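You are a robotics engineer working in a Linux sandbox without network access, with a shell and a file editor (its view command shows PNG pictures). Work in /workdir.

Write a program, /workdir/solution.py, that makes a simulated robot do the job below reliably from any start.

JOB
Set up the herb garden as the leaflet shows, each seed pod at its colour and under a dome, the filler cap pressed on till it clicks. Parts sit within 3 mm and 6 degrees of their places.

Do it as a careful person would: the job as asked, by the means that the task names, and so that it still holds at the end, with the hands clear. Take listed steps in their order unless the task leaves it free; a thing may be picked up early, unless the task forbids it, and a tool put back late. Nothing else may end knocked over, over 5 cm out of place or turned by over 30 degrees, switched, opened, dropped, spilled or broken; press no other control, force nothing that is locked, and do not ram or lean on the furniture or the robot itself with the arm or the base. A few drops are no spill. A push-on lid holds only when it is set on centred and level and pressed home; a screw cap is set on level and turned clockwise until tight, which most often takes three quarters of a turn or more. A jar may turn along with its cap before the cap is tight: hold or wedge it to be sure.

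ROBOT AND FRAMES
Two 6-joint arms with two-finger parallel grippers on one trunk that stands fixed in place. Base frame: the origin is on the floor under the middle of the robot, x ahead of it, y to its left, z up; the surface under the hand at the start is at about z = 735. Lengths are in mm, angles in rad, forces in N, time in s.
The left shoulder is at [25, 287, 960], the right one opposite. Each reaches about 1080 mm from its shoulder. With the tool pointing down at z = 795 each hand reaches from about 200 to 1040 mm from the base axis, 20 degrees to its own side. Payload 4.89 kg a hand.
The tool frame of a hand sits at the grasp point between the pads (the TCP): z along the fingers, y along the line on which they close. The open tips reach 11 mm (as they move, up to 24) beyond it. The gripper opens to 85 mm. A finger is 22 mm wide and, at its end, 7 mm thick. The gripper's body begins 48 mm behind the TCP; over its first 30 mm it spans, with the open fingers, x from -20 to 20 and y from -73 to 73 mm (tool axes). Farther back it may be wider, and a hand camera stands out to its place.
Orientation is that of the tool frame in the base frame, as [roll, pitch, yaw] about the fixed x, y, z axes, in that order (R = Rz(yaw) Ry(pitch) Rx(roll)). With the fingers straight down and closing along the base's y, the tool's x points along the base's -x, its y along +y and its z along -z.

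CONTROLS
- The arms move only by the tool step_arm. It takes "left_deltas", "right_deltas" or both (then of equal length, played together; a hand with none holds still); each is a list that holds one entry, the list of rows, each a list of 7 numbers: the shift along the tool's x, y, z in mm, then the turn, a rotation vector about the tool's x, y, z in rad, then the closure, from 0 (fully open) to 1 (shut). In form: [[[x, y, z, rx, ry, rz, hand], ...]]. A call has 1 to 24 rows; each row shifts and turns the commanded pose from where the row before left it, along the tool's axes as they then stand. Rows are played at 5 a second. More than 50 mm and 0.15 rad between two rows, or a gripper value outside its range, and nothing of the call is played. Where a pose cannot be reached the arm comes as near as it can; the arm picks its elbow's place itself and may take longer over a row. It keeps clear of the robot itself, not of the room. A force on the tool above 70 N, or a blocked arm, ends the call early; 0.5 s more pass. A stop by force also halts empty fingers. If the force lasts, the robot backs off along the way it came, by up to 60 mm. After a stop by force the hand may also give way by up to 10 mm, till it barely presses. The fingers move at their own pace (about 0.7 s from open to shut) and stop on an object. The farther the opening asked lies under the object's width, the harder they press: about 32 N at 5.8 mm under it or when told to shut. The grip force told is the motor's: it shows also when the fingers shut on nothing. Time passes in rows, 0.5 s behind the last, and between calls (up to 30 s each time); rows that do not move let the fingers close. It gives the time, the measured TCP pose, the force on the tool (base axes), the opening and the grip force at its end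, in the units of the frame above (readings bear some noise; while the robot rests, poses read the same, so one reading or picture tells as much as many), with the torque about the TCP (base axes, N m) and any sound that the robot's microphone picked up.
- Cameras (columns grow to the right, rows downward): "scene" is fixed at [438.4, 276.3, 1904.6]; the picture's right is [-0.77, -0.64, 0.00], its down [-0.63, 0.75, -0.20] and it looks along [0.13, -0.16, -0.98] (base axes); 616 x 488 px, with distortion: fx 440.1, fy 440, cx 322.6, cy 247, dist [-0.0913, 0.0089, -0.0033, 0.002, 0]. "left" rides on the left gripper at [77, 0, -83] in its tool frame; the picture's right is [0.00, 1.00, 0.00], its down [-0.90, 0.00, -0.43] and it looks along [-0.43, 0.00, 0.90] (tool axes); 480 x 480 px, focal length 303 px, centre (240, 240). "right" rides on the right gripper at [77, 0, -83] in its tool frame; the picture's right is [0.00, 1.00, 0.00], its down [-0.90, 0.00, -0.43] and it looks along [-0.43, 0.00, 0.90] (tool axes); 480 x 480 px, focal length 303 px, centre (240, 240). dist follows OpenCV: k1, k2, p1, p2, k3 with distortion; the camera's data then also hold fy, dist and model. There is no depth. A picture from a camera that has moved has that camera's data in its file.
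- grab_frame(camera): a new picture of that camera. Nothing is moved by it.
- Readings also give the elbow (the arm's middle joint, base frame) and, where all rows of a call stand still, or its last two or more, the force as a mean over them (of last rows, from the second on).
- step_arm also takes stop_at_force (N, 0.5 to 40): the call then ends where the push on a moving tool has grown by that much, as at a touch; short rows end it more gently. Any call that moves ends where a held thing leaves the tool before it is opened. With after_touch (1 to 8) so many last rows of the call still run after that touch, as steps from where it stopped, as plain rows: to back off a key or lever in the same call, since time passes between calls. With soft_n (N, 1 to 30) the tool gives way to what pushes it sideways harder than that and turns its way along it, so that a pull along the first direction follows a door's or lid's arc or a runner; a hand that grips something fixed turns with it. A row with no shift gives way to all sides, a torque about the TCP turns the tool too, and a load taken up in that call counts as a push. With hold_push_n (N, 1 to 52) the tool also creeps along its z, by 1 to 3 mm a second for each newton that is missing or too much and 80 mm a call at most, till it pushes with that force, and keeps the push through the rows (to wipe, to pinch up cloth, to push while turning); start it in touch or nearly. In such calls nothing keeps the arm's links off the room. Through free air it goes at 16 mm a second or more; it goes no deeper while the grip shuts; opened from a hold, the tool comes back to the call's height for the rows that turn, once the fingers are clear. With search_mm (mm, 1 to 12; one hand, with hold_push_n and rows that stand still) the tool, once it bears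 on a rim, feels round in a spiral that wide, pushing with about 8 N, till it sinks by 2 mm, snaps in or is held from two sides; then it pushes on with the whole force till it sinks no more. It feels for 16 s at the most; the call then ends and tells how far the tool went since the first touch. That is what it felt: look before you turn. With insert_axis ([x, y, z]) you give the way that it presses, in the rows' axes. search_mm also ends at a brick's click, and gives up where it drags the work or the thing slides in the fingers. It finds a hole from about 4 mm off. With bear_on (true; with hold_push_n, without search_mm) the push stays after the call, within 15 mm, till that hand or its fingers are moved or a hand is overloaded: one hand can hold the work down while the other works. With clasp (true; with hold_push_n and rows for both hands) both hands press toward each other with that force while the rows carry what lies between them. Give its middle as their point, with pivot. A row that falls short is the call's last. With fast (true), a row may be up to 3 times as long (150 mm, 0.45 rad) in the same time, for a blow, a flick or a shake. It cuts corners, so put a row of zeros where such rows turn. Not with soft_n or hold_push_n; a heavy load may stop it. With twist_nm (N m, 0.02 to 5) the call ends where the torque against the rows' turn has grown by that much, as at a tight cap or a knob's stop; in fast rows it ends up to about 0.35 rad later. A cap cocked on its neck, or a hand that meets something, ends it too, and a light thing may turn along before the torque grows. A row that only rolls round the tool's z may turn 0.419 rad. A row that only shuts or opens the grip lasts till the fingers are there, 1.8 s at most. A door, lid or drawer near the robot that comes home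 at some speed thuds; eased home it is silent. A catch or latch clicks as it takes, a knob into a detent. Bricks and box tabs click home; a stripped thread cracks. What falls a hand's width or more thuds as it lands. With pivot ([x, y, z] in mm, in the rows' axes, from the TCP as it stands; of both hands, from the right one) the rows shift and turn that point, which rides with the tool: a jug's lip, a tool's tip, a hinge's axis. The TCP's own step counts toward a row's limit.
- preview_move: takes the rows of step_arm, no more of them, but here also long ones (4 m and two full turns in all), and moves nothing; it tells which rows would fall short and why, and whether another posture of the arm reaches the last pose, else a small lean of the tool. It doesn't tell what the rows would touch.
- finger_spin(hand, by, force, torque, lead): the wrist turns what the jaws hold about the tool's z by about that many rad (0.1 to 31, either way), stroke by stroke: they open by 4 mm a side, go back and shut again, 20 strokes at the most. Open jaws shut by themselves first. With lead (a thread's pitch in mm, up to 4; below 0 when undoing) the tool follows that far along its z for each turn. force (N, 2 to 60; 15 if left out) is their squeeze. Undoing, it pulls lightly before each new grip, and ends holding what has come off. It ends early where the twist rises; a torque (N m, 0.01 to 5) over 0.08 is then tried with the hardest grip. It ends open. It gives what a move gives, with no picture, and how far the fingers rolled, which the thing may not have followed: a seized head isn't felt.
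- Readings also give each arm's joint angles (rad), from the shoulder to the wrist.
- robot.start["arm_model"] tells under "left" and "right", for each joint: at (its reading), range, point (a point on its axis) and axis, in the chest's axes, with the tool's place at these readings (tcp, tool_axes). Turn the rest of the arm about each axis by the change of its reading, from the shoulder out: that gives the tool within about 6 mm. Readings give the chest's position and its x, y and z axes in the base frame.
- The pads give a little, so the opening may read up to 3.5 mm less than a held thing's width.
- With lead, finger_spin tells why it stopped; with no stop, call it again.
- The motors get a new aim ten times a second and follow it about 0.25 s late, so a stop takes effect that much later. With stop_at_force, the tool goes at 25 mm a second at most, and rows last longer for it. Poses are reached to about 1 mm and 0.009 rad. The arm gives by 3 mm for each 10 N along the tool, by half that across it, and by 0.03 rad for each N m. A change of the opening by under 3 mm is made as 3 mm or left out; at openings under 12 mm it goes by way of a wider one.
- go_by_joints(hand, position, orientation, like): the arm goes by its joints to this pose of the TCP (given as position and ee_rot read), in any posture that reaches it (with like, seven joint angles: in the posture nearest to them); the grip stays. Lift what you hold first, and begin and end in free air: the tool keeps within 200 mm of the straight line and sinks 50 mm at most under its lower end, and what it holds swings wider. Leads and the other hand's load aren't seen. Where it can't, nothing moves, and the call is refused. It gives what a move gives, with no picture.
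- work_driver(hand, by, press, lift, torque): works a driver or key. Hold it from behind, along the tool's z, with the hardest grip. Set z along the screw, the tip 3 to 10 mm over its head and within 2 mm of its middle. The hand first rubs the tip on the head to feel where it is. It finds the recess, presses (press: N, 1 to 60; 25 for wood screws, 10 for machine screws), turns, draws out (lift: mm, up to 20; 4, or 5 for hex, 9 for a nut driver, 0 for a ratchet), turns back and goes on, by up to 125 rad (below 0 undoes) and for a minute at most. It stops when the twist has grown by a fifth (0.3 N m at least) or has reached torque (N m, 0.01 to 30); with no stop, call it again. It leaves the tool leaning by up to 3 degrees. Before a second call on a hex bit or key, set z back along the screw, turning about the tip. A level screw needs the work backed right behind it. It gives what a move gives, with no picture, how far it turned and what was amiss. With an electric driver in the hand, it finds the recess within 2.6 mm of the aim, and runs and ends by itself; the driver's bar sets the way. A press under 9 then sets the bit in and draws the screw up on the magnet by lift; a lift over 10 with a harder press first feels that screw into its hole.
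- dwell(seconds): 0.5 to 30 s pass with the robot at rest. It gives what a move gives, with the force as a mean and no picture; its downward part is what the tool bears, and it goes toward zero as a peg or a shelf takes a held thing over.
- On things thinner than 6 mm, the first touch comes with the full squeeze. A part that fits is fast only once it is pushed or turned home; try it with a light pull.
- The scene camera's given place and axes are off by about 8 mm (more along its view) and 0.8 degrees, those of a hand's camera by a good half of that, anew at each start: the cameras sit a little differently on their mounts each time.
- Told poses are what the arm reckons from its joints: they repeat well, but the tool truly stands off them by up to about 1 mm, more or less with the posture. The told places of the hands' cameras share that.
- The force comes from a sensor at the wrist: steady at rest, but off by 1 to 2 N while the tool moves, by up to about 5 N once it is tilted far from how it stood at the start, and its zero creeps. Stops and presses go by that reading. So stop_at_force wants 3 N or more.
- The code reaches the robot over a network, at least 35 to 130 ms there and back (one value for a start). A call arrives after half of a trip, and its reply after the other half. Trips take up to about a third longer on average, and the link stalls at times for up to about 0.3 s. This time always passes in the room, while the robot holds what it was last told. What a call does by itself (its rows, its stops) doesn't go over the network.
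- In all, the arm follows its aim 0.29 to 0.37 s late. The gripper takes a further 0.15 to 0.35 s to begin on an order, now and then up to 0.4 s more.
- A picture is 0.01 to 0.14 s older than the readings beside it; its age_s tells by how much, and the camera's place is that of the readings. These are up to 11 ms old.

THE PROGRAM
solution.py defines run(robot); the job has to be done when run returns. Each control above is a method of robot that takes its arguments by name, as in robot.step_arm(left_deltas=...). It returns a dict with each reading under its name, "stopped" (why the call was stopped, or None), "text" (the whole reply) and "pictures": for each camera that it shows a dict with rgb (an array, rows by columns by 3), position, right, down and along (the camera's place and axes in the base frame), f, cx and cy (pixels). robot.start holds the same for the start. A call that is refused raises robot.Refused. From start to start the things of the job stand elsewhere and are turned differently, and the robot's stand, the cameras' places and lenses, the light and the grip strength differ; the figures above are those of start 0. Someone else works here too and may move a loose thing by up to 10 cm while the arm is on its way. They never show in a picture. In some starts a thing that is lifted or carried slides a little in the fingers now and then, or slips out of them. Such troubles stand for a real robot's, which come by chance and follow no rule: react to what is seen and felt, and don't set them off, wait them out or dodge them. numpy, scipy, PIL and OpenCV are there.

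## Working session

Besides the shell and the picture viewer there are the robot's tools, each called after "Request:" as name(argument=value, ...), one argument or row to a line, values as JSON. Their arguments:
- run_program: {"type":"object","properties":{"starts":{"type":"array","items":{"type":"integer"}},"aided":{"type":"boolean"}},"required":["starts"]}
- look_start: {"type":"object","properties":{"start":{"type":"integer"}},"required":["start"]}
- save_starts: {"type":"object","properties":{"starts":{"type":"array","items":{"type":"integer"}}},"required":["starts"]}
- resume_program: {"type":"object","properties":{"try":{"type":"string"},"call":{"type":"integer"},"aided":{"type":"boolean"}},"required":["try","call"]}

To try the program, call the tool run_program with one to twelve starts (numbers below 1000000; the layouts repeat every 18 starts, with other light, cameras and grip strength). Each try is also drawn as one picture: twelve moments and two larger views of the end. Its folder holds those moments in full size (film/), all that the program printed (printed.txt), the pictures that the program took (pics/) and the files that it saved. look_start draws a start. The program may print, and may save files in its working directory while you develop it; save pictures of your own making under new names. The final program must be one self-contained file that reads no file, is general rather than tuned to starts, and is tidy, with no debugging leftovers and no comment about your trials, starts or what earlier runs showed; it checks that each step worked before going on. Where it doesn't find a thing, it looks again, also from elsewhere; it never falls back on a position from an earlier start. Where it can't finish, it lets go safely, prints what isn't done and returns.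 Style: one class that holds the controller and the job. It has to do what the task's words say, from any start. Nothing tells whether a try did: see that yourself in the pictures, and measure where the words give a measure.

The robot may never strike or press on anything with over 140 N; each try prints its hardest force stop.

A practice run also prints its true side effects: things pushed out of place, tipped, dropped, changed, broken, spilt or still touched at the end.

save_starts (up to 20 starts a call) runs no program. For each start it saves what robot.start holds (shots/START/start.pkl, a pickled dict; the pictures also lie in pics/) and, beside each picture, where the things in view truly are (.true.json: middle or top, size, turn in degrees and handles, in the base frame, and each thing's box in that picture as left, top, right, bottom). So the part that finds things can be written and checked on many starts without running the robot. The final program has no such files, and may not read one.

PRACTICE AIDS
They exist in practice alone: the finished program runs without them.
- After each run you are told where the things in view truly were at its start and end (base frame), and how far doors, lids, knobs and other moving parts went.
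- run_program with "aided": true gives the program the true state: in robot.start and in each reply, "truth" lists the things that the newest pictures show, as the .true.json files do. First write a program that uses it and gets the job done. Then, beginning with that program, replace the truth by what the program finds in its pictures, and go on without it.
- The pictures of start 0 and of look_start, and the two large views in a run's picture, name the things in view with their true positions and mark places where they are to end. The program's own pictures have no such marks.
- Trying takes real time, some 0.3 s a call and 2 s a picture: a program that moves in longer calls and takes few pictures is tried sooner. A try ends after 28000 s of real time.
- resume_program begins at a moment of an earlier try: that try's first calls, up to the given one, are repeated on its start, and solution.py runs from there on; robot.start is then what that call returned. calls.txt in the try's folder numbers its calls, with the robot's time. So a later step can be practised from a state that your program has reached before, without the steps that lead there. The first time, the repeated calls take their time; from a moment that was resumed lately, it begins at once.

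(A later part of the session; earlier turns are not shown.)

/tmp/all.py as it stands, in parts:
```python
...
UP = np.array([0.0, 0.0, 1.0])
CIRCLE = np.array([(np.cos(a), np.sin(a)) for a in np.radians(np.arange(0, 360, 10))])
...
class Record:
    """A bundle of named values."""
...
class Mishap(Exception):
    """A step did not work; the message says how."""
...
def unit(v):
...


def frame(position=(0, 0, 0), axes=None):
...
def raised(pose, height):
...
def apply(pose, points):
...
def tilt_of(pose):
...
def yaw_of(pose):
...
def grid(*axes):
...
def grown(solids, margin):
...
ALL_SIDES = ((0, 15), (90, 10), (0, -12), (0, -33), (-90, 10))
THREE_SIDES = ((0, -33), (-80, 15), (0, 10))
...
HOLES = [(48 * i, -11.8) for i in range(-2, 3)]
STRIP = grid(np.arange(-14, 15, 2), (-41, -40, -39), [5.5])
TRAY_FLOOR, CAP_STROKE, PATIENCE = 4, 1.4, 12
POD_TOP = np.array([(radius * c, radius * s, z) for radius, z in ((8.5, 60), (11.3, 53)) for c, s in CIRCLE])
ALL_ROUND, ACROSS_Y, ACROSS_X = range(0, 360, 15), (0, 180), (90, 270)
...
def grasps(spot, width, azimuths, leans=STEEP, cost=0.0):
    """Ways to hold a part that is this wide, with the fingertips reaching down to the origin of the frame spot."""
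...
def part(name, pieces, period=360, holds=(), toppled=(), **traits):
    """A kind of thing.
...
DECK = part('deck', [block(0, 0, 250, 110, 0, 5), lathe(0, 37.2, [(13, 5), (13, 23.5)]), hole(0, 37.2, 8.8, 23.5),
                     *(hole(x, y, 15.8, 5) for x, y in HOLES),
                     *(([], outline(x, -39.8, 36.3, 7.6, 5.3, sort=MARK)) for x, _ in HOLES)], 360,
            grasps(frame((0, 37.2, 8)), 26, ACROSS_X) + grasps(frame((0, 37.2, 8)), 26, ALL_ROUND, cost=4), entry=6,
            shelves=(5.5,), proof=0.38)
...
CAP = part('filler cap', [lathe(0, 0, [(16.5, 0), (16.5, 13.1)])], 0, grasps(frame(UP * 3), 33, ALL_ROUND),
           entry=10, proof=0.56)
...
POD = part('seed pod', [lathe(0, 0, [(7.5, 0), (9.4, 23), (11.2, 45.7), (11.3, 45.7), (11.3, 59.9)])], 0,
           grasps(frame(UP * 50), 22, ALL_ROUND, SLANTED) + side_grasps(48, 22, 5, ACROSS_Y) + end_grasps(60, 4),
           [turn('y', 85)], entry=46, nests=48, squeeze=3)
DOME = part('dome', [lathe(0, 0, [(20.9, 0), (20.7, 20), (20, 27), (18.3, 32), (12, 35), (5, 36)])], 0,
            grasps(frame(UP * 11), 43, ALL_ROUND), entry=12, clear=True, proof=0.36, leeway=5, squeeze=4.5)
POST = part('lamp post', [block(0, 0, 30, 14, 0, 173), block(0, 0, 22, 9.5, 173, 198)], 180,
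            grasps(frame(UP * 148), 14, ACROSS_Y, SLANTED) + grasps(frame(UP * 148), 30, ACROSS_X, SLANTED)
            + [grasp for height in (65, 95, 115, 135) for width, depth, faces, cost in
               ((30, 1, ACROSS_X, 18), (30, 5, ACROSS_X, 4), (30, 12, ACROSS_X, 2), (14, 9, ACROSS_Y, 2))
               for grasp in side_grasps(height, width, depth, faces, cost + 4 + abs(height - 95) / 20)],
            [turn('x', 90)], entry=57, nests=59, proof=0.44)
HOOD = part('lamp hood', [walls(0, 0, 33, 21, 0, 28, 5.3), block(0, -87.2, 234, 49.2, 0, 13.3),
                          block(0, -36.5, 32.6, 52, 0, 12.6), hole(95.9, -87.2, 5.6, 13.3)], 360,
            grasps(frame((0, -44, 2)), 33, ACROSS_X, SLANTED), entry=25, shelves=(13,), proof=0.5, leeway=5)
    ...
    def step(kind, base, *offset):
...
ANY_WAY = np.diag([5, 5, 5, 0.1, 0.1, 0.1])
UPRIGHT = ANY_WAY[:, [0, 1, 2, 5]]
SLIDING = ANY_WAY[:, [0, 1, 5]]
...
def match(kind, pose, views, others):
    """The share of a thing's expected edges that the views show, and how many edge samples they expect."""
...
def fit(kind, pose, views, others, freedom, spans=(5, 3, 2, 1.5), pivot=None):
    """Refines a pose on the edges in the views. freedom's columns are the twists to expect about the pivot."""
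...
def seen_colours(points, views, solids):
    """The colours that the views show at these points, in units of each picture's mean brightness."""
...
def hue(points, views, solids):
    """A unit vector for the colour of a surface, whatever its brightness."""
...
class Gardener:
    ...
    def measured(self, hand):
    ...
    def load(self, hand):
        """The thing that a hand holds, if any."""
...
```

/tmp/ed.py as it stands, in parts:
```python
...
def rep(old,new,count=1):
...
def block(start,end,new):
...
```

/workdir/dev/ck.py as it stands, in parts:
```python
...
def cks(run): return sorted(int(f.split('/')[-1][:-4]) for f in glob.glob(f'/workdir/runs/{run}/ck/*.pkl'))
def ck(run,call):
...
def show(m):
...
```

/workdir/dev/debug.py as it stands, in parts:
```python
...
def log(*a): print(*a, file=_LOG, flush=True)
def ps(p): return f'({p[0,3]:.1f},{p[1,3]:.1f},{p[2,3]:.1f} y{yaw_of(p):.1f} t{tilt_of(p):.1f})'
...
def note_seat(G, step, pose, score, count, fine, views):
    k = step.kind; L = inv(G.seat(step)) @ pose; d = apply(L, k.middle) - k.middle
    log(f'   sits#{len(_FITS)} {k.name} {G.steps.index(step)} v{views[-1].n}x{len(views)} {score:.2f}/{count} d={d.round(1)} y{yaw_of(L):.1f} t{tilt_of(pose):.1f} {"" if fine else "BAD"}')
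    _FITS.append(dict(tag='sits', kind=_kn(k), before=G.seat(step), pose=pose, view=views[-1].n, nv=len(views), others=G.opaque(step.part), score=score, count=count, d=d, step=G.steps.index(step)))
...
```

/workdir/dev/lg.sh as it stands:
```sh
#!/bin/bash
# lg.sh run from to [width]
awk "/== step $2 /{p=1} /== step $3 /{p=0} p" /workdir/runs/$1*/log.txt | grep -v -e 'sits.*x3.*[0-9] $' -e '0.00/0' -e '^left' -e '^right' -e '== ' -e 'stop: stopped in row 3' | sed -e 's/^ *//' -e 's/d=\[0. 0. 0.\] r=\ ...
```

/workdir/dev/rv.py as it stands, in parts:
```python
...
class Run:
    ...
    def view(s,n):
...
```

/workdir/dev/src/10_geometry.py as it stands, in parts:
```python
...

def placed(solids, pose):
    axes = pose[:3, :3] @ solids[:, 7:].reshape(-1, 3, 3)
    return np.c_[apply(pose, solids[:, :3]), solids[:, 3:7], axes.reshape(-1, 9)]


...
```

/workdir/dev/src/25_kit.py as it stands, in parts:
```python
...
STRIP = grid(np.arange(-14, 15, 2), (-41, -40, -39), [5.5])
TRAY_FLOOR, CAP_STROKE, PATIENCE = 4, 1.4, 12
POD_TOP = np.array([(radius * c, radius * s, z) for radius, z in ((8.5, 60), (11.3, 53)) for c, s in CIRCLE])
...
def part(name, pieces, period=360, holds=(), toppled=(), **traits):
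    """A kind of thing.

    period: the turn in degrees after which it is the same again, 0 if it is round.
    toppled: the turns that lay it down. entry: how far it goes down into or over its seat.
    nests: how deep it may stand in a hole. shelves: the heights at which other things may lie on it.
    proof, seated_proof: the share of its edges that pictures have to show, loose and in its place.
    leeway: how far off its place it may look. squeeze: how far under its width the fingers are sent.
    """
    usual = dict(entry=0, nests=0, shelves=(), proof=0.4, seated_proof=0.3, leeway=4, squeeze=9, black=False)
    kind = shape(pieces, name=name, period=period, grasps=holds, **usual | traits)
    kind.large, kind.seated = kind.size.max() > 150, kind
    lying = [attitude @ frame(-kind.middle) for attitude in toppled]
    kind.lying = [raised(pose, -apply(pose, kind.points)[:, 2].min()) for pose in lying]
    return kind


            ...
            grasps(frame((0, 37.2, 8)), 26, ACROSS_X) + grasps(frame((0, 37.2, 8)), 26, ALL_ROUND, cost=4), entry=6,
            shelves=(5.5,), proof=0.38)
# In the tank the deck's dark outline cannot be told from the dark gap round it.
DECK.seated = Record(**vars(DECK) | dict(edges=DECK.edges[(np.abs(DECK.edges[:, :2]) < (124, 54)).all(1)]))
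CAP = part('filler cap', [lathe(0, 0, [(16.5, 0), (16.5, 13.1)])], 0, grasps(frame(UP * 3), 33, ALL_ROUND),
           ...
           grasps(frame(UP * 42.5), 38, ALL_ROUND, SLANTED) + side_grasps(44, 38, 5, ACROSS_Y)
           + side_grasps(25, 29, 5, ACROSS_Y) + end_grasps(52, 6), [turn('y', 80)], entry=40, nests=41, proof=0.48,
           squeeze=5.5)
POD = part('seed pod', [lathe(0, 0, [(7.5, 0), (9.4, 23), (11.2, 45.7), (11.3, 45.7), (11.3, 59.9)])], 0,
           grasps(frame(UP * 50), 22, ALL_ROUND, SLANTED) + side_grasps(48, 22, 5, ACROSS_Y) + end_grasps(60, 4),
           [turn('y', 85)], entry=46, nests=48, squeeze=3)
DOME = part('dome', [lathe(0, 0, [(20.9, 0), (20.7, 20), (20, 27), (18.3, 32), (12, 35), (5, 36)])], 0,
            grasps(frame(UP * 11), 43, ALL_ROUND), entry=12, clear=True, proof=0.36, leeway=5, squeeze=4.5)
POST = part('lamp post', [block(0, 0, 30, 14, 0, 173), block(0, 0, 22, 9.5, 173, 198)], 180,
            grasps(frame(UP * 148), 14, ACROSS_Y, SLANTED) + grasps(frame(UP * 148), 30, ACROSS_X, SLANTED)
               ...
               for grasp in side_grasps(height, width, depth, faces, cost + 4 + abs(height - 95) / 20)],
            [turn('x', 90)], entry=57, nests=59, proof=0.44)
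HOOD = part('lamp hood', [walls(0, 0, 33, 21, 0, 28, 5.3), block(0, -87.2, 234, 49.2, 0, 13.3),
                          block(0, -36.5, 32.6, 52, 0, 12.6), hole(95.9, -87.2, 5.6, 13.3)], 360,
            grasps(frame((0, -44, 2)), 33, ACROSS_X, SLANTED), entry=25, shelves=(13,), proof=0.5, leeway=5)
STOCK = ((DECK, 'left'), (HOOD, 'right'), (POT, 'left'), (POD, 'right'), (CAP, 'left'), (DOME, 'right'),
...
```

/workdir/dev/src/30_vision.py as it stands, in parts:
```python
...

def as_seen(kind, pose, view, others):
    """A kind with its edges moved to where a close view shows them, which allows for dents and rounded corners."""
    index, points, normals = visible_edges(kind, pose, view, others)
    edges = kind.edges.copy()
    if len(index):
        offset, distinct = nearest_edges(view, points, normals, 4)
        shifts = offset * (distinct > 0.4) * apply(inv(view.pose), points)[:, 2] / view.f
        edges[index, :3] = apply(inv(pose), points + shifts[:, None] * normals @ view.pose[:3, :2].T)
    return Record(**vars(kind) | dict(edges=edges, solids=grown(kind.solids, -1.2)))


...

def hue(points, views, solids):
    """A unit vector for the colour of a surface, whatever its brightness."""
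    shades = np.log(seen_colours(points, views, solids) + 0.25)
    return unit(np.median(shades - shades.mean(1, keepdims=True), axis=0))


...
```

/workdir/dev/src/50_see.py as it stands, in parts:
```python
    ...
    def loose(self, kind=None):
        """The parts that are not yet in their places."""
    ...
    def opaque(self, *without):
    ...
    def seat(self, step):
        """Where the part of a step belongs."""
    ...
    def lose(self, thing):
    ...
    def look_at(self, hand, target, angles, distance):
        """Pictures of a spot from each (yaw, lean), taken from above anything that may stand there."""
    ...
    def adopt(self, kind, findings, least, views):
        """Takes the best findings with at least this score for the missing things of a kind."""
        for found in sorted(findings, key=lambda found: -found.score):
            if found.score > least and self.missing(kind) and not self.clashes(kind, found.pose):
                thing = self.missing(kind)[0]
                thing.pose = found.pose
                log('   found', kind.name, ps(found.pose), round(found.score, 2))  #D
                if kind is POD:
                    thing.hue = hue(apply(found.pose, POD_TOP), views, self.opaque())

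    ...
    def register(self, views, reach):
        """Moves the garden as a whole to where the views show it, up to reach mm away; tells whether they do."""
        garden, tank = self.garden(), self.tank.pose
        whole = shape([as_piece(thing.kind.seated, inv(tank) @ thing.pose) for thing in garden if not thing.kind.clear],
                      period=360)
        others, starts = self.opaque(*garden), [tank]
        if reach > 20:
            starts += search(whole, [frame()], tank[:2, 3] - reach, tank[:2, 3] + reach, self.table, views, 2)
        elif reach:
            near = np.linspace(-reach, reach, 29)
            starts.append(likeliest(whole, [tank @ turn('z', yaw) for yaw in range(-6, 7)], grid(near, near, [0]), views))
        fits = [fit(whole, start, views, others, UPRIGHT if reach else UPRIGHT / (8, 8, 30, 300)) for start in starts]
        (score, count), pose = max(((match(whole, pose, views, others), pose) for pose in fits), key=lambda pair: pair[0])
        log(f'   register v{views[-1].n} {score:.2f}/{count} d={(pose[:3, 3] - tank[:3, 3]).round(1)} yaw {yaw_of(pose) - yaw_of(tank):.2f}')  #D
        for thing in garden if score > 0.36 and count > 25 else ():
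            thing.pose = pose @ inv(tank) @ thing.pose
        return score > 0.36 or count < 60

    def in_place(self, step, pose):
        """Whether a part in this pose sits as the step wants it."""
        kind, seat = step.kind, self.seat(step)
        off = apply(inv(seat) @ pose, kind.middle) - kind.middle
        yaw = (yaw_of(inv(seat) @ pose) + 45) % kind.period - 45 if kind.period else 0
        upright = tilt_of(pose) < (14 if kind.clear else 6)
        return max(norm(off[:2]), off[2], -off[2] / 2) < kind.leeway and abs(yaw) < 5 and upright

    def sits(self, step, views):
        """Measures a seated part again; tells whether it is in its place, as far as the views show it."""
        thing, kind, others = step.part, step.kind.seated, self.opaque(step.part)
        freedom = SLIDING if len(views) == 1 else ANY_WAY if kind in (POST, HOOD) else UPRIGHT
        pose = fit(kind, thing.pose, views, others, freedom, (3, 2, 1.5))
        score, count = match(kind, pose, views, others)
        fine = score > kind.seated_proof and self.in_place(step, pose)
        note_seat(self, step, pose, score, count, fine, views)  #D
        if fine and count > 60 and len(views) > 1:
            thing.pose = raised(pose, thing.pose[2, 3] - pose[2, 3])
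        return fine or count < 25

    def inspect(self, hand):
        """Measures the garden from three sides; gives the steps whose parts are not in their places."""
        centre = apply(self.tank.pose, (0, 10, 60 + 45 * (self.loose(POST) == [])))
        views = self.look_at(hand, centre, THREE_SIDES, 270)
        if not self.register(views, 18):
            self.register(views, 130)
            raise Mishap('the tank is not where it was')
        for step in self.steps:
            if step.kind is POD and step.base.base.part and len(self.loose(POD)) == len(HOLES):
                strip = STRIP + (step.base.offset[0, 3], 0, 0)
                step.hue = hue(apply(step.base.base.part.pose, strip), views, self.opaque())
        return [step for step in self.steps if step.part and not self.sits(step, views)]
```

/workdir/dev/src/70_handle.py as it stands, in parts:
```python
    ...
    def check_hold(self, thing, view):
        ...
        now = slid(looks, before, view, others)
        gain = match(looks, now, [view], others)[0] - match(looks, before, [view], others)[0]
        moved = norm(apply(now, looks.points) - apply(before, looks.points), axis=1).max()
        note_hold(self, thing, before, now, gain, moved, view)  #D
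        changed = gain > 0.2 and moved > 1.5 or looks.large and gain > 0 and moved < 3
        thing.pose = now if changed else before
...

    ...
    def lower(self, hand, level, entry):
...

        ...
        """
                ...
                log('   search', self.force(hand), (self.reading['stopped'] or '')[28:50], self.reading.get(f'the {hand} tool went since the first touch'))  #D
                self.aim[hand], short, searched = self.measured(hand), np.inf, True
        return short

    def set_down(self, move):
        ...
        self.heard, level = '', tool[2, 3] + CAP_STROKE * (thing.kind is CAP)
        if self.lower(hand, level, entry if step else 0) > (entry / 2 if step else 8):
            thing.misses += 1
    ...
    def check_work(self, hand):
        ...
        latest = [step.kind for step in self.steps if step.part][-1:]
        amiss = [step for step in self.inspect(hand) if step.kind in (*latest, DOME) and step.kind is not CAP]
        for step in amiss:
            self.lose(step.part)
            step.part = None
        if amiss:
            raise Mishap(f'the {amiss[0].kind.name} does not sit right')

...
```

```bash
cd /workdir/dev; ./lg.sh 013_start11 9 10 130 | head -14; grep -e "sits.*seed pod.*v94" -e "found seed" ../runs/013_start11/log.txt | cut -c1-100; awk '/sits#93/{p=1} p' ../runs/013_start11/log.txt | grep -v -e 'sits.*x3' -e '== ' | head -34 | sed -e 's/  */ /g' | cut -c1-130; python rv.py 013_start11 4 57 93 v94 v93 v92 v105 v106 v108
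```

```text
plan seed pod(438.0,-83.1,739.2 y0.0 t0.0) right c6 (1,5) w22 o38/38 lean 12/12
confirm#54 seed pod v69 0.70/105 d=[ 0.3 -0.1 -0.1] r=[-0. 0. -0.2] TRUE d=[-0.4 0.1 0.2] t0
grip True 22.5 17.5 [-0.7 0.9 0.2]
hold 0.81 gain -0.00 moved 0.2 d=[ 0.1 -0. -0. ] r=[ 0. -0.3 -0. ]
held#55 seed pod v70 0.66/76 TRUE d=[-0.2 -0.1 0.2] t0
hold 0.68 gain 0.06 moved 1.4 d=[-0.2 -0.1 0.5] r=[ 0.1 -0.9 -0. ]
held#56 seed pod v71 0.60/97 TRUE d=[-1. -0.5 0. ] t0
register v71 0.61/690 d=[ 0.1 -0.4 -0.1] yaw 0.00
aim [12.94 0.71 61.45] 22.5
touch -0.5 [0.5 0.6] [-1.1 0.8 0.7] 22.5 17.6
sits#57 seed pod 9 v72x1 0.26/40 d=[ 0.1 -0.5 0. ] y0.0 t0.0 BAD
found seed pod (466.7,186.2,780.4 y-89.6 t11.7) 0.53
plan seed pod(466.7,186.2,780.4 y-89.6 t11.7) left c11 (6,5) w22 o38/38 lean 0/12
register v102 0.68/3448 d=[-0.3 -0.3 -0.8] yaw 0.08
   found seed pod (411.7,-185.5,739.2 y1.0 t0.0) 0.72
   found seed pod (409.4,-132.7,739.2 y0.0 t0.0) 0.65
   found seed pod (438.0,-83.1,739.2 y0.0 t0.0) 0.63
   found seed pod (416.7,-290.9,739.2 y-0.2 t0.0) 0.61
   found seed pod (414.3,-238.1,739.2 y-1.7 t0.0) 0.58
   sits#92 seed pod 8 v94x3 0.74/119 d=[-0.2  1.9 -0.9] y-0.4 t0.0 
   sits#93 seed pod 9 v94x3 0.30/122 d=[-0.4 -2.3 -0.5] y-0.6 t0.0 BAD
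   sits#94 seed pod 10 v94x3 0.70/118 d=[ 0.   1.8 -1.7] y-1.6 t0.0 
   sits#95 seed pod 11 v94x3 0.65/123 d=[-0.2  1.9 -1.3] y0.1 t0.0 
   sits#96 seed pod 12 v94x3 0.39/117 d=[ 0.8 -1.4  1. ] y-0.7 t0.0 
   found seed pod (466.7,186.2,780.4 y-89.6 t11.7) 0.53
 LOST seed pod (453.5,188.8,779.2 y-89.9 t0.0)
 MISHAP the seed pod does not sit right
 found seed pod (466.7,186.2,780.4 y-89.6 t11.7) 0.53
 plan seed pod(466.7,186.2,780.4 y-89.6 t11.7) left c11 (6,5) w22 o38/38 lean 0/12
 register v102 0.68/3448 d=[-0.3 -0.3 -0.8] yaw 0.08
 plan seed pod(466.7,186.2,780.4 y-89.6 t11.7) left c9 (5,5) w22 o38/38 lean 3/12
 confirm#109 seed pod v103 0.48/35 d=[-0.4 -0.9 0. ] r=[-0. 0. 0.5] TRUE d=[5.1 2.4 0.6] t3
 grip True 22.8 19.8 [-0.6 0.6 -0.5]
 hold 0.39 gain 0.26 moved 12.6 d=[ 6.6 -0.1 -6.1] r=[ -0. -12.2 -0. ]
 held#110 seed pod v104 0.39/28 d=[0. 0. 0.] r=[0. 0. 0.] TRUE d=[5.2 1.8 8.7] t3
 hold 0.33 gain 0.32 moved 4.8 d=[ 3. 0.1 -3.2] r=[-0. 0.8 0. ]
 held#111 seed pod v105 0.53/36 d=[0. 0. 0.] r=[0. 0. 0.] TRUE d=[ 2.1 2.4 12.5] t27
 register v105 0.67/361 d=[-0.4 1. 0. ] yaw -0.00
 aim [-27.28 0.58 60.32] 22.8
 hold 0.58 gain 0.07 moved 0.9 d=[ 0.7 -0.1 -0.4] r=[-0. -0.5 -0. ]
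 held#112 seed pod v106 0.43/35 d=[0. 0. 0.] r=[0. 0. 0.] TRUE d=[ 6.9 1.7 11.3] t37
 register v106 0.65/363 d=[ 0. -0. 0.] yaw -0.00
 aim [-21.57 -0.03 48.71] 22.5
 touch 28.3 [ 0.1 -0.6] [ 0.8 0.9 -0.9] 21.9 18.5
 touch 19.6 [ 0.2 -0.9] [ 1.1 0.7 -1. ] 21.9 18.7
 touch 15.8 [0.9 1. ] [ 0.9 0.6 -0.7] 21.9 19.1
 touch 14.5 [-0.4 -0.4] [ 0.8 0.2 -1.1] 21.9 18.0
 sits#113 seed pod 9 v107x1 0.44/24 d=[-1.2 -0.8 0. ] y-0.0 t0.0 
 plan dome(345.0,-82.0,739.2 y0.2 t0.0) right c5 (1,4) w43 o59/59 lean 0/0
 register v110 0.61/3528 d=[ 0.4 -0.4 0.6] yaw -0.01
 plan dome(345.0,-82.0,739.2 y0.2 t0.0) right c5 (1,4) w43 o59/59 lean 0/0
 confirm#127 dome v111 0.65/60 d=[-0. -0.6 0. ] r=[-0. 0. -0.8] TRUE d=[ 0.5 -0.2 0.2] t0
 grip True 44.4 23.3 [-1.8 0.4 3.2]
 hold 0.89 gain -0.00 moved 0.4 d=[-0.1 -0. 0.1] r=[-0. 0.7 0. ]
 held#128 dome v112 0.48/60 d=[0. 0. 0.] r=[0. 0. 0.] TRUE d=[ 0.5 -0.7 0.2] t0
 hold 0.54 gain 0.03 moved 1.9 d=[ 0.6 -0. -0.1] r=[ 0. -3.7 0. ]
 held#129 dome v113 0.43/60 d=[0. 0. 0.] r=[0. 0. 0.] TRUE d=[ 0.4 -0.6 0.4] t1
 register v113 0.51/831 d=[-0.1 -0.3 -0. ] yaw -0.00
 aim [ 1.01 -0.87 27.32] 44.4
```

View /tmp/m.png

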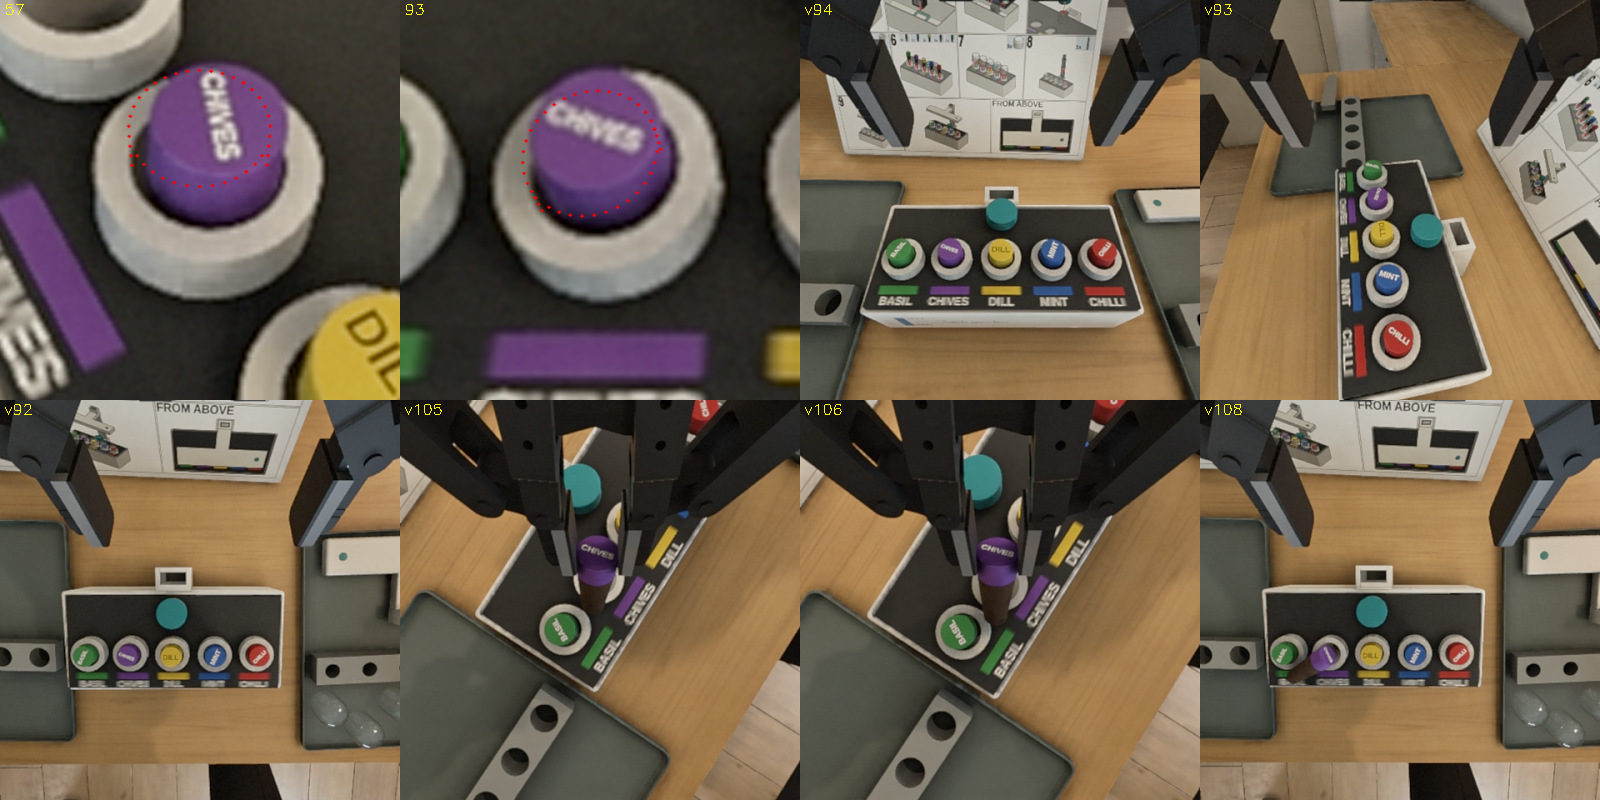

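```bash
cd /workdir/dev; cat > s1.py <<'E'
from ck import *
import re,collections
off.note_seat=lambda *a:None
def seated(G,step,views):
    kind=step.kind.seated; seat=G.seat(step); others=G.opaque(step.part); near=np.arange(-3,3.1,0.5)
    sh=grid(near,near,[0]); sh=sh[norm(sh,axis=1)<3.1]
    c=[fit(kind,frame((x,y,0))@seat,views,others,SLIDING/(5,5,5),(2,1.5)) for x,y in [(0,0),*(2.2*CIRCLE[::9])]]
    return max(match(kind,p,views,others) for p in c)
res=collections.defaultdict(list)
for run in sys.argv[1:]:
    R=Run(run); L=open(R.d+'/log.txt').read(); L=re.split('does not sit right',L)[0]; K=cks(run)
    ins=sorted({(int(a),int(b)) for a,b in re.findall(r'v(\d+)x(\d)',L)})
    for n,k in ins:
        c=R.meta[n]['call']; later=[x for x in K if x>=c]; early=max(x for x in K if x<c)
        G=ck(run,later[0] if later else early)
        if k==3 and sum(bool(s.part) for s in G.steps)<sum(bool(s.part) for s in ck(run,early).steps): G=ck(run,early)
        V=[R.view(i) for i in range(n-k+1,n+1)]; done=[s for s in G.steps if s.part]; nxt=next((s for s in G.steps if not s.part),None)
        for s in G.steps:
            if (s.part and (s.kind in(done[-1].kind,DOME) if k==3 else s is done[-1])) or (nxt and not s.part and (s.kind is nxt.kind if k==3 else s is nxt)):
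                sc,cnt=seated(G,s,V)
                if cnt>=25: res[s.kind.name,k,bool(s.part)].append(round(sc,2))
pickle.dump(res,open(f'/tmp/s1_{sys.argv[1]}.pkl','wb'))
E
rm -f /tmp/s1_*; time (ls ../runs | grep -e 011_ -e 013_ | grep -v 011_start3 | xargs -P 2 -n 1 python s1.py); cat > s2.py <<'E'
import pickle,glob,collections,numpy as np
r=collections.defaultdict(list)
for f in glob.glob('/tmp/s1_*'):
    for k,v in pickle.load(open(f,'rb')).items(): r[k]+=v
for k in sorted(r):
    v=np.sort(r[k]); print(k,len(v),np.median(v).round(2),v[:5] if k[2] else v[-5:])
E
python s2.py
```

```text
('deck', 1, False) 11 0.11 [0.11 0.11 0.13 0.14 0.15]
('deck', 1, True) 11 0.72 [0.52 0.52 0.52 0.69 0.69]
('deck', 3, False) 12 0.13 [0.14 0.15 0.15 0.16 0.17]
('deck', 3, True) 11 0.71 [0.55 0.6  0.62 0.64 0.65]
('dome', 1, False) 23 0.32 [0.37 0.37 0.39 0.4  0.42]
('dome', 1, True) 50 0.55 [0.44 0.47 0.48 0.48 0.48]
('dome', 3, False) 55 0.33 [0.38 0.38 0.39 0.39 0.39]
('dome', 3, True) 134 0.52 [0.26 0.38 0.4  0.4  0.41]
('filler cap', 1, False) 11 0.25 [0.26 0.27 0.28 0.29 0.32]
('filler cap', 1, True) 11 0.82 [0.7  0.74 0.76 0.76 0.79]
('filler cap', 3, False) 11 0.23 [0.23 0.23 0.24 0.25 0.25]
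('filler cap', 3, True) 11 0.82 [0.6  0.66 0.72 0.74 0.81]
('lamp hood', 1, False) 9 0.24 [0.24 0.24 0.24 0.26 0.3 ]
('lamp hood', 1, True) 8 0.59 [0.55 0.56 0.57 0.58 0.6 ]
('lamp hood', 3, False) 9 0.15 [0.15 0.15 0.16 0.17 0.18]
('lamp hood', 3, True) 8 0.51 [0.43 0.44 0.5  0.51 0.51]
('lamp post', 1, False) 2 0.04 [0.03 0.06]
('lamp post', 1, True) 9 0.62 [0.29 0.54 0.54 0.54 0.62]
('lamp post', 3, False) 10 0.12 [0.13 0.13 0.13 0.15 0.17]
('lamp post', 3, True) 9 0.63 [0.16 0.58 0.6  0.62 0.63]
('net pot', 1, False) 40 0.14 [0.19 0.2  0.21 0.21 0.22]
('net pot', 1, True) 55 0.89 [0.67 0.79 0.8  0.83 0.83]
('net pot', 3, False) 55 0.15 [0.18 0.18 0.18 0.19 0.2 ]
('net pot', 3, True) 55 0.9 [0.81 0.82 0.83 0.83 0.84]
('pump', 1, True) 11 0.55 [0.46 0.51 0.51 0.53 0.55]
('pump', 3, True) 12 0.48 [0.37 0.4  0.43 0.43 0.46]
('seed pod', 1, False) 19 0.43 [0.46 0.5  0.58 0.63 0.65]
('seed pod', 1, True) 55 0.74 [0.54 0.58 0.6  0.63 0.63]
('seed pod', 3, False) 58 0.31 [0.36 0.37 0.38 0.42 0.47]
('seed pod', 3, True) 57 0.64 [0.48 0.5  0.5  0.5  0.51]
real	0m37.007s
user	1m4.307s
sys	0m1.662s
```

```bash
cd /workdir/dev; python - <<'E'
s=open('s1.py').read()
s=s.replace("def seated(G,step,views):\n    kind=step.kind.seated;","def seated(G,step,views,kind,play):\n   ").replace("2.2*CIRCLE","play*CIRCLE")
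s=s.replace("""                sc,cnt=seated(G,s,V)
                if cnt>=25: res[s.kind.name,k,bool(s.part)].append(round(sc,2))
""","""                if s.kind is DOME:
                    for z,play in ((13,2.2),(13,1.2),(13,0.01),(19,1.2)):
                        sc,cnt=seated(G,s,V,Record(**vars(DOME)|dict(edges=DOME.edges[DOME.edges[:,2]>z])),play)
                        if cnt>=25: res[k,z,play,bool(s.part)].append(round(sc,2))
                if s.kind is POD:
                    o=G.opaque(s.part) ; p=apply(G.seat(s),POD_TOP[:36]); c=seen_colours(p,V,o); sh=np.log(c+.25); h=np.median(sh-sh.mean(1,keepdims=True),0)
                    if len(c)>20: res[k,99,0,bool(s.part)].append(round(unit(h)@s.hue,2)); res[k,99,1,bool(s.part)].append(round(h@s.hue,2))
""")
open('s3.py','w').write(s)
E
rm -f /tmp/s1_*; ls ../runs | grep -e 011_ -e 013_ | grep -v -e 011_start3 | xargs -P 2 -n 1 python s3.py; python s2.py
```

```text
(1, 13, 0.01, False) 14 0.14 [0.03 0.06 0.07 0.07 0.11]
(1, 13, 0.01, True) 50 0.57 [0.38 0.38 0.39 0.42 0.42]
(1, 13, 1.2, False) 14 0.22 [0.05 0.07 0.12 0.13 0.15]
(1, 13, 1.2, True) 50 0.6 [0.42 0.43 0.47 0.51 0.51]
(1, 13, 2.2, False) 14 0.24 [0.07 0.08 0.15 0.17 0.2 ]
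(1, 13, 2.2, True) 50 0.58 [0.4 0.5 0.5 0.5 0.5]
(1, 19, 1.2, False) 14 0.2 [0.02 0.1  0.11 0.12 0.15]
(1, 19, 1.2, True) 50 0.62 [0.41 0.43 0.45 0.51 0.51]
(1, 99, 0, False) 24 -0.53 [0.97 0.98 0.98 0.98 0.99]
(1, 99, 0, True) 55 1.0 [1. 1. 1. 1. 1.]
(1, 99, 1, False) 24 -0.04 [-0.23 -0.19 -0.16 -0.15 -0.14]
(1, 99, 1, True) 55 0.73 [0.46 0.46 0.48 0.48 0.49]
(3, 13, 0.01, False) 55 0.16 [0.05 0.08 0.09 0.09 0.1 ]
(3, 13, 0.01, True) 117 0.53 [0.21 0.21 0.25 0.27 0.29]
(3, 13, 1.2, False) 55 0.22 [0.15 0.16 0.16 0.16 0.17]
(3, 13, 1.2, True) 120 0.55 [0.24 0.31 0.36 0.38 0.39]
(3, 13, 2.2, False) 55 0.24 [0.17 0.17 0.17 0.18 0.18]
(3, 13, 2.2, True) 121 0.56 [0.27 0.36 0.4  0.42 0.44]
(3, 19, 1.2, False) 55 0.19 [0.09 0.12 0.13 0.13 0.13]
(3, 19, 1.2, True) 117 0.56 [0.24 0.32 0.33 0.37 0.4 ]
(3, 99, 0, False) 58 0.26 [0.99 0.99 1.   1.   1.  ]
(3, 99, 0, True) 57 1.0 [1. 1. 1. 1. 1.]
(3, 99, 1, False) 58 0.02 [-0.18 -0.16 -0.16 -0.16 -0.13]
(3, 99, 1, True) 57 0.64 [0.4  0.42 0.43 0.43 0.45]
```

```bash
cd /workdir/dev; sed -i 's/if k\[2\]/if k[-1]/' s2.py; python s2.py | grep False; ./lg.sh 013_start5 0 1 130 | grep -v -e found -e pads -e mount | head -32; grep -h -B1 "MISHAP the tank" ../runs/013_start7/log.txt
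```

```text
(1, 13, 0.01, False) 14 0.14 [0.14 0.16 0.17 0.19 0.2 ]
(1, 13, 1.2, False) 14 0.22 [0.25 0.25 0.26 0.31 0.33]
(1, 13, 2.2, False) 14 0.24 [0.29 0.31 0.31 0.34 0.42]
(1, 19, 1.2, False) 14 0.2 [0.22 0.22 0.23 0.27 0.31]
(1, 99, 0, False) 24 -0.53 [0.97 0.98 0.98 0.98 0.99]
(1, 99, 1, False) 24 -0.04 [0.11 0.13 0.14 0.18 0.18]
(3, 13, 0.01, False) 55 0.16 [0.26 0.26 0.27 0.27 0.29]
(3, 13, 1.2, False) 55 0.22 [0.29 0.3  0.3  0.31 0.31]
(3, 13, 2.2, False) 55 0.24 [0.3  0.3  0.33 0.34 0.34]
(3, 19, 1.2, False) 55 0.19 [0.28 0.28 0.29 0.29 0.32]
(3, 99, 0, False) 58 0.26 [0.99 0.99 1.   1.   1.  ]
(3, 99, 1, False) 58 0.02 [0.16 0.16 0.16 0.16 0.17]
plan pump(712.8,392.6,739.6 y167.8 t0.0) left c19 (12,3) w40 o49/56 lean 24/24
register v16 0.61/1556 d=[ 0.3 -0.6 -0.9] yaw 0.36
plan pump(712.8,392.6,739.6 y167.8 t0.0) left c19 (12,3) w40 o49/56 lean 24/24
confirm#0 pump v17 0.43/143 d=[-1.1 0.1 0.5] r=[-0.5 0. -1.2] TRUE d=[-0.1 0.1 0.4] t0
grip True 40.1 42.6 [-1. 0.7 0.4]
hold 0.51 gain -0.00 moved 0.1 d=[-0. 0. 0.1] r=[ 0. 0.1 -0. ]
held#1 pump v18 0.30/122 TRUE d=[-0.1 0.5 0.4] t0
hold 0.19 gain 0.19 moved 4.8 d=[ 0.6 -0. 4. ] r=[ 0. -1.5 -0. ]
held#2 pump v19 0.22/122 TRUE d=[1.5 0.1 3.4] t1
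register v19 0.58/251 d=[ 0.8 0.2 -0.1] yaw 0.00
aim [ 8.33 0.46 22.79] 40.1
hold 0.20 gain 0.15 moved 5.9 d=[-0.7 -0. 5.4] r=[-0. 2.8 0. ]
held#3 pump v20 0.21/122 TRUE d=[1.2 0.4 3.1] t1
register v20 0.60/232 d=[-0.1 0.2 -0.1] yaw 0.00
aim [ 6.43 -0.04 13.46] 40.1
touch 4.9 [-0.4 -0.3] [0.2 0.5 1. ] 40.1 42.4
touch 4.9 [ 0.1 -0.2] [ 0.7 -0.1 1. ] 40.1 42.3
search [-3.2 -4. 7.7] [-1.6, 1.8, -0.1]
touch 4.4 [ 0.7 -0.1] [ 0. -4.5 1.2] 40.1 42.0
touch 4.5 [0.1 0.3] [ 0.3 -4.7 1.9] 40.1 42.8
MISHAP the pump did not go down into its place
plan pump(830.5,36.0,770.9 y90.9 t0.3) left c7 (4,3) w40 o56/56 lean 24/24
register v23 0.61/1455 d=[-1.8 1.1 0.2] yaw 0.36
plan pump(668.3,470.4,1018.0 y91.0 t0.6) left c7 (4,3) w40 o56/56 lean 24/24
hold 0.22 gain 0.23 moved 6.4 d=[-1.3 -0. 5.6] r=[0. 3.6 0. ]
held#4 pump v24 0.39/124 TRUE d=[ 1.5 0.4 -1.9] t1
register v24 0.60/253 d=[ 0.3 -0.6 -0.2] yaw -0.00
aim [10.74 -3.24 16.49] 40.1
hold 0.40 gain -0.00 moved 0.2 d=[ 0.1 0.1 -0.2] r=[-0. -0.3 0. ]
held#5 pump v25 0.35/124 TRUE d=[ 1.2 0.1 -2.3] t3
register v25 0.60/243 d=[ 0.4 0. -0.1] yaw 0.00
aim [ 6.83 0.63 13.73] 40.1
   register v27 0.36/68 d=[-0.1  0.3 -0. ] yaw 0.00
   MISHAP the tank is not where it was
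```

```bash
cd /workdir/dev; grep -n "def best_fit\|def tint" src/*; cat > a.py <<'E'
from ed import *
rep('''def as_seen(''','''def best_fit(kind, starts, views, others, *how):
    """The best of the fits from these starts, and how it matches the views."""
    poses = [fit(kind, start, views, others, *how) for start in starts]
    return max(((pose, *match(kind, pose, views, others)) for pose in poses), key=lambda found: found[1])


def as_seen(''')
rep('''        fits = [fit(whole, start, views, others, UPRIGHT if reach else UPRIGHT / (8, 8, 30, 300)) for start in starts]
        (score, count), pose = max(((match(whole, pose, views, others), pose) for pose in fits), key=lambda pair: pair[0])
''','''        pose, score, count = best_fit(whole, starts, views, others, UPRIGHT if reach else UPRIGHT / (8, 8, 30, 300))
''')
rep('''        for thing in garden if score > 0.36 and count > 25 else ():
            thing.pose = pose @ inv(tank) @ thing.pose
        return score > 0.36 or count < 60
''','''        for thing in garden if score > SEATED_PROOF and count > 25 else ():
            thing.pose = pose @ inv(tank) @ thing.pose
        return score > SEATED_PROOF or count < 100
''')
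block("    def in_place(self","    # ------------------------------------------------------------ XXX" if 0 else None,'''    def in_place(self, step, pose):
        """Whether a part in this pose sits as the step wants it."""
        kind, off = step.kind, inv(self.seat(step)) @ pose
        top = kind.middle + UP * kind.size / 2
        yaw = (yaw_of(off) + 45) % kind.period - 45 if kind.period else 0
        return norm(apply(off, top) - top) < kind.leeway and abs(yaw) < 6 and tilt_of(pose) < kind.slant

    def sits(self, step, views):
        """Measures a seated part again; tells whether it is in its place, as far as the views show it."""
        kind, seat, others = step.kind.seated, self.seat(step), self.opaque(step.part)
        starts = [seat, *(frame((*way, 0)) @ seat for way in 2.2 * CIRCLE[::9])]
        freedom = ANY_WAY if kind in (POST, HOOD) and len(views) > 1 else SLIDING / 5
        pose, score, count = best_fit(kind, starts, views, others, freedom, (2, 2, 1.5))
        fine = score > (0.8 if kind.black else 1) * SEATED_PROOF and self.in_place(step, pose)
        if kind is POD:
            fine &= tint(apply(pose, POD_TOP), views, others) @ step.hue > 0.22
        note_seat(self, step, pose, score, count, fine, views)  #D
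        if fine and count > 60 and len(views) > 1:
            step.part.pose = raised(pose, seat[2, 3] - pose[2, 3])
        return fine or count < 20 + 10 * len(views)

    def inspect(self, hand, angles, steps):
        """Measures the garden from these sides; gives those of the steps whose parts are not in their places."""
        centre = apply(self.tank.pose, (0, 10, 60 + 45 * (self.loose(POST) == [])))
        views = self.look_at(hand, centre, angles, 270)
        if not self.register(views, 18):
            self.register(views, 130)
            raise Mishap('the tank is not where it was')
        for step in self.steps:
            if step.kind is POD and step.base.base.part and len(self.loose(POD)) == len(HOLES):
                strip = STRIP + (step.base.offset[0, 3], 0, 0)
                step.hue = unit(tint(apply(step.base.base.part.pose, strip), views, self.opaque()))
        return [step for step in self.steps if step.part and not self.sits(step, views) and step in steps]

''')
rep('''def hue(points, views, solids):
    """A unit vector for the colour of a surface, whatever its brightness."""''','''def tint(points, views, solids):
    """A vector for the colour of a surface, whatever its brightness; it is zero for grey."""''')
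rep("    return unit(np.median(shades - shades.mean(1, keepdims=True), axis=0))","    return np.median(shades - shades.mean(1, keepdims=True), axis=0)")
rep("thing.hue = hue(apply(found.pose, POD_TOP), views, self.opaque())","thing.hue = unit(tint(apply(found.pose, POD_TOP), views, self.opaque()))")
rep('''    proof, seated_proof: the share of its edges that pictures have to show, loose and in its place.
    leeway: how far off its place it may look. squeeze: how far under its width the fingers are sent.
''','''    proof: the share of its edges that pictures have to show. black: whether it is darker than all round it.
    leeway, slant: how far off its place its top may look, and by how many degrees it may seem to lean.
    drop: how far above its seat it may be let go. squeeze: how far under its width the fingers are sent.
''')
rep("proof=0.4, seated_proof=0.3, leeway=4, squeeze=9, black=False)","proof=0.4, black=False, leeway=4, slant=6, drop=4, squeeze=9)")
rep("TRAY_FLOOR, CAP_STROKE, PATIENCE = 4, 1.4, 12","TRAY_FLOOR, CAP_STROKE, SEATED_PROOF, PATIENCE = 4, 1.4, 0.35, 12")
rep('''proof=0.48,
           squeeze=5.5)''','''proof=0.48,
           leeway=6, slant=20, drop=8, squeeze=5.5)''')
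rep("entry=46, nests=48, squeeze=3)","entry=46, nests=48, leeway=6, slant=20, drop=8, squeeze=3)")
rep('''            grasps(frame(UP * 11), 43, ALL_ROUND), entry=12, clear=True, proof=0.36, leeway=5, squeeze=4.5)
''','''            grasps(frame(UP * 11), 43, ALL_ROUND), entry=12, clear=True, proof=0.36, leeway=9, slant=20, drop=6,
            squeeze=4.5)
# On a pot the dome's foot cannot be told from the pot's rim.
DOME.seated = with_edges(DOME, DOME.edges[DOME.edges[:, 2] > 13])
''')
rep("DECK.seated = Record(**vars(DECK) | dict(edges=DECK.edges[(np.abs(DECK.edges[:, :2]) < (124, 54)).all(1)]))","DECK.seated = with_edges(DECK, DECK.edges[(np.abs(DECK.edges[:, :2]) < (124, 54)).all(1)])")
rep('''def placed(solids, pose):''','''def with_edges(kind, edges, **changes):
    return Record(**vars(kind) | changes | {'edges': edges})


def placed(solids, pose):''')
rep("    return Record(**vars(kind) | dict(edges=edges, solids=grown(kind.solids, -1.2)))","    return with_edges(kind, edges, solids=grown(kind.solids, -1.2))")
rep("entry=57, nests=59, proof=0.44)","entry=57, nests=59, proof=0.44, leeway=7, drop=25)")
rep("proof=0.5, leeway=5","proof=0.5, leeway=6")
rep("shelves=(5.5,), proof=0.38)","shelves=(5.5,), proof=0.38, drop=3)")
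rep("> (entry / 2 if step else 8):","> (thing.kind.drop if step else 8):")
rep('''        amiss = [step for step in self.inspect(hand) if step.kind in (*latest, DOME) and step.kind is not CAP]
        for step in amiss:
            self.lose(step.part)
            step.part = None
''','''        uppermost = [step for step in self.steps if step.kind in (*latest, DOME) and step.kind is not CAP]
        doubtful = self.inspect(hand, THREE_SIDES, uppermost)
        amiss = doubtful and self.inspect(hand, np.add(ALL_SIDES, (15, 0)), doubtful)
        for step in amiss:
            self.lose(step.part)
            step.part.misses, step.part = 2, None
''')
rep('''                self.aim[hand], short, searched = self.measured(hand), np.inf, True
''','''                self.aim[hand], self.inspected = self.measured(hand), None
                short, searched = np.inf, True
''')
rep('''        gain = match(looks, now, [view], others)[0] - match(looks, before, [view], others)[0]
''','''        score = match(looks, now, [view], others)[0]
        gain = score - match(looks, before, [view], others)[0]
''')
rep("changed = gain > 0.2 and moved > 1.5","changed = gain > np.clip(0.4 * score, 0.12, 0.2) and moved > 1.5")
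E
python a.py && python build.py && tail -5 src/50_see.py && head -3 src/60_plan.py
```

```text
1690 lines
            if step.kind is POD and step.base.base.part and len(self.loose(POD)) == len(HOLES):
                strip = STRIP + (step.base.offset[0, 3], 0, 0)
                step.hue = unit(tint(apply(step.base.base.part.pose, strip), views, self.opaque()))
        return [step for step in self.steps if step.part and not self.sits(step, views) and step in steps]

    # ------------------------------------------------------------ planning

    def room(self, *without, also=()):
```

```bash
cd /workdir/dev; cat > s4.py <<'E'
from ck import *
import re,collections
def note(G,step,pose,score,count,fine,views):
    if not fine and count>=20+10*len(views): print(run,step.kind.name,G.steps.index(step),f'v{views[-1].n}x{len(views)}',round(score,2),count,ps(inv(G.seat(step))@pose))
off.note_seat=note
for run in sys.argv[1:]:
    R=Run(run); L=open(R.d+'/log.txt').read(); L=re.split('does not sit right',L)[0]; K=cks(run)
    for n,k in sorted({(int(a),int(b)) for a,b in re.findall(r'v(\d+)x(\d)',L)}):
        c=R.meta[n]['call']; later=[x for x in K if x>=c]; early=max(x for x in K if x<c)
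        G=ck(run,later[0] if later and k==1 else early); V=[R.view(i) for i in range(n-k+1,n+1)]
        if k>1: G.register(V,18)
        done=[s for s in G.steps if s.part]
        for s in done if k>1 else done[-1:]: G.sits(s,V)
E
ls ../runs | grep -e 011_ -e 013_ | grep -v -e 011_start3 | xargs -P 2 -n 1 python s4.py
```

```text
011_start10 seed pod 9 v128x3 0.67 119 (0.3,-0.7,0.0 y0.0 t0.0)
011_start10 seed pod 10 v128x3 0.58 122 (1.0,-0.7,0.0 y-0.0 t0.0)
011_start10 seed pod 11 v128x3 0.63 111 (-0.1,-0.4,0.0 y0.0 t0.0)
011_start10 seed pod 9 v137x3 0.47 119 (0.4,-0.5,0.0 y0.0 t0.0)
011_start10 seed pod 11 v137x3 0.44 122 (0.0,-0.4,0.0 y0.0 t0.0)
011_start10 seed pod 9 v144x3 0.43 72 (0.2,-0.3,0.0 y0.0 t0.0)
011_start10 seed pod 10 v144x3 0.48 76 (1.0,-0.6,0.0 y-0.0 t0.0)
011_start10 seed pod 11 v144x3 0.41 77 (-0.3,-0.2,0.0 y-0.0 t0.0)
011_start0 seed pod 9 v130x3 0.58 119 (-0.4,-0.7,0.0 y-0.0 t0.0)
011_start0 seed pod 11 v130x3 0.6 111 (0.0,1.1,0.0 y0.0 t0.0)
011_start0 seed pod 9 v138x3 0.59 113 (-0.1,-0.9,0.0 y-0.0 t0.0)
011_start0 seed pod 10 v138x3 0.53 115 (-0.0,0.3,0.0 y-0.0 t0.0)
011_start0 seed pod 11 v138x3 0.6 105 (0.8,1.0,0.0 y-0.0 t0.0)
011_start7 seed pod 9 v121x3 0.49 118 (0.6,-0.6,0.0 y-0.0 t0.0)
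011_start7 seed pod 11 v121x3 0.44 106 (-0.0,-0.7,0.0 y-0.0 t0.0)
011_start7 lamp post 18 v127x1 0.29 101 (0.1,0.0,0.0 y-0.2 t0.0)
011_start7 seed pod 9 v130x3 0.48 103 (0.8,-0.1,0.0 y0.0 t0.0)
011_start7 seed pod 11 v130x3 0.5 107 (0.3,-0.2,0.0 y0.0 t0.0)
011_start2 seed pod 9 v130x3 0.7 117 (-0.9,-0.7,0.0 y0.0 t0.0)
011_start2 seed pod 11 v130x3 0.7 107 (-0.1,0.0,0.0 y0.0 t0.0)
011_start2 seed pod 11 v137x3 0.57 82 (0.1,-0.1,0.0 y0.0 t0.0)
011_start8 seed pod 9 v121x3 0.67 118 (-0.4,-0.6,0.0 y-0.0 t0.0)
011_start8 seed pod 10 v121x3 0.61 122 (-0.2,1.0,0.0 y0.0 t0.0)
011_start8 seed pod 9 v130x3 0.56 118 (-0.2,-0.5,0.0 y0.0 t0.0)
011_start8 seed pod 10 v130x3 0.62 116 (-0.0,0.9,0.0 y0.0 t0.0)
011_start8 seed pod 11 v130x3 0.49 122 (0.0,0.8,0.0 y0.0 t0.0)
011_start8 seed pod 9 v138x3 0.41 72 (-0.4,-0.2,0.0 y0.0 t0.0)
011_start8 seed pod 10 v138x3 0.43 56 (-0.5,1.6,0.0 y-0.0 t0.0)
011_start8 seed pod 11 v138x3 0.4 72 (-0.0,1.3,0.0 y0.0 t0.0)
013_start4 seed pod 9 v145x3 0.68 114 (0.0,-0.1,0.0 y0.0 t0.0)
013_start3 seed pod 9 v132x3 0.59 122 (-0.4,-0.4,0.0 y0.0 t0.0)
013_start3 seed pod 9 v140x3 0.59 119 (-0.4,-0.2,0.0 y-0.0 t0.0)
013_start3 seed pod 9 v147x3 0.61 67 (-0.7,-0.1,0.0 y-0.0 t0.0)
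013_start3 seed pod 11 v147x3 0.55 69 (0.0,1.0,0.0 y-0.0 t0.0)
013_start5 seed pod 9 v127x3 0.63 119 (-0.4,-0.2,0.0 y-0.0 t0.0)
013_start5 seed pod 10 v127x3 0.5 82 (0.6,0.1,0.0 y-0.0 t0.0)
013_start5 seed pod 9 v135x3 0.56 80 (-0.2,-0.1,0.0 y0.0 t0.0)
013_start5 seed pod 10 v135x3 0.64 118 (0.6,0.1,0.0 y-0.0 t0.0)
013_start5 seed pod 10 v143x3 0.46 70 (0.6,0.2,0.0 y-0.0 t0.0)
013_start7 seed pod 9 v126x3 0.48 118 (0.1,-1.1,0.0 y-0.0 t0.0)
013_start7 seed pod 11 v126x3 0.46 106 (0.2,-1.3,0.0 y-0.0 t0.0)
013_start7 seed pod 9 v135x3 0.48 102 (0.1,-1.1,0.0 y-0.0 t0.0)
013_start7 seed pod 11 v135x3 0.48 107 (0.6,-1.7,0.0 y-0.0 t0.0)
013_start7 deck 1 v143x3 0.3 97 (0.1,-1.4,0.0 y0.8 t0.0)
013_start9 seed pod 9 v119x3 0.76 115 (0.7,-0.5,0.0 y0.0 t0.0)
013_start9 seed pod 9 v128x3 0.73 119 (0.8,-0.5,0.0 y-0.0 t0.0)
```

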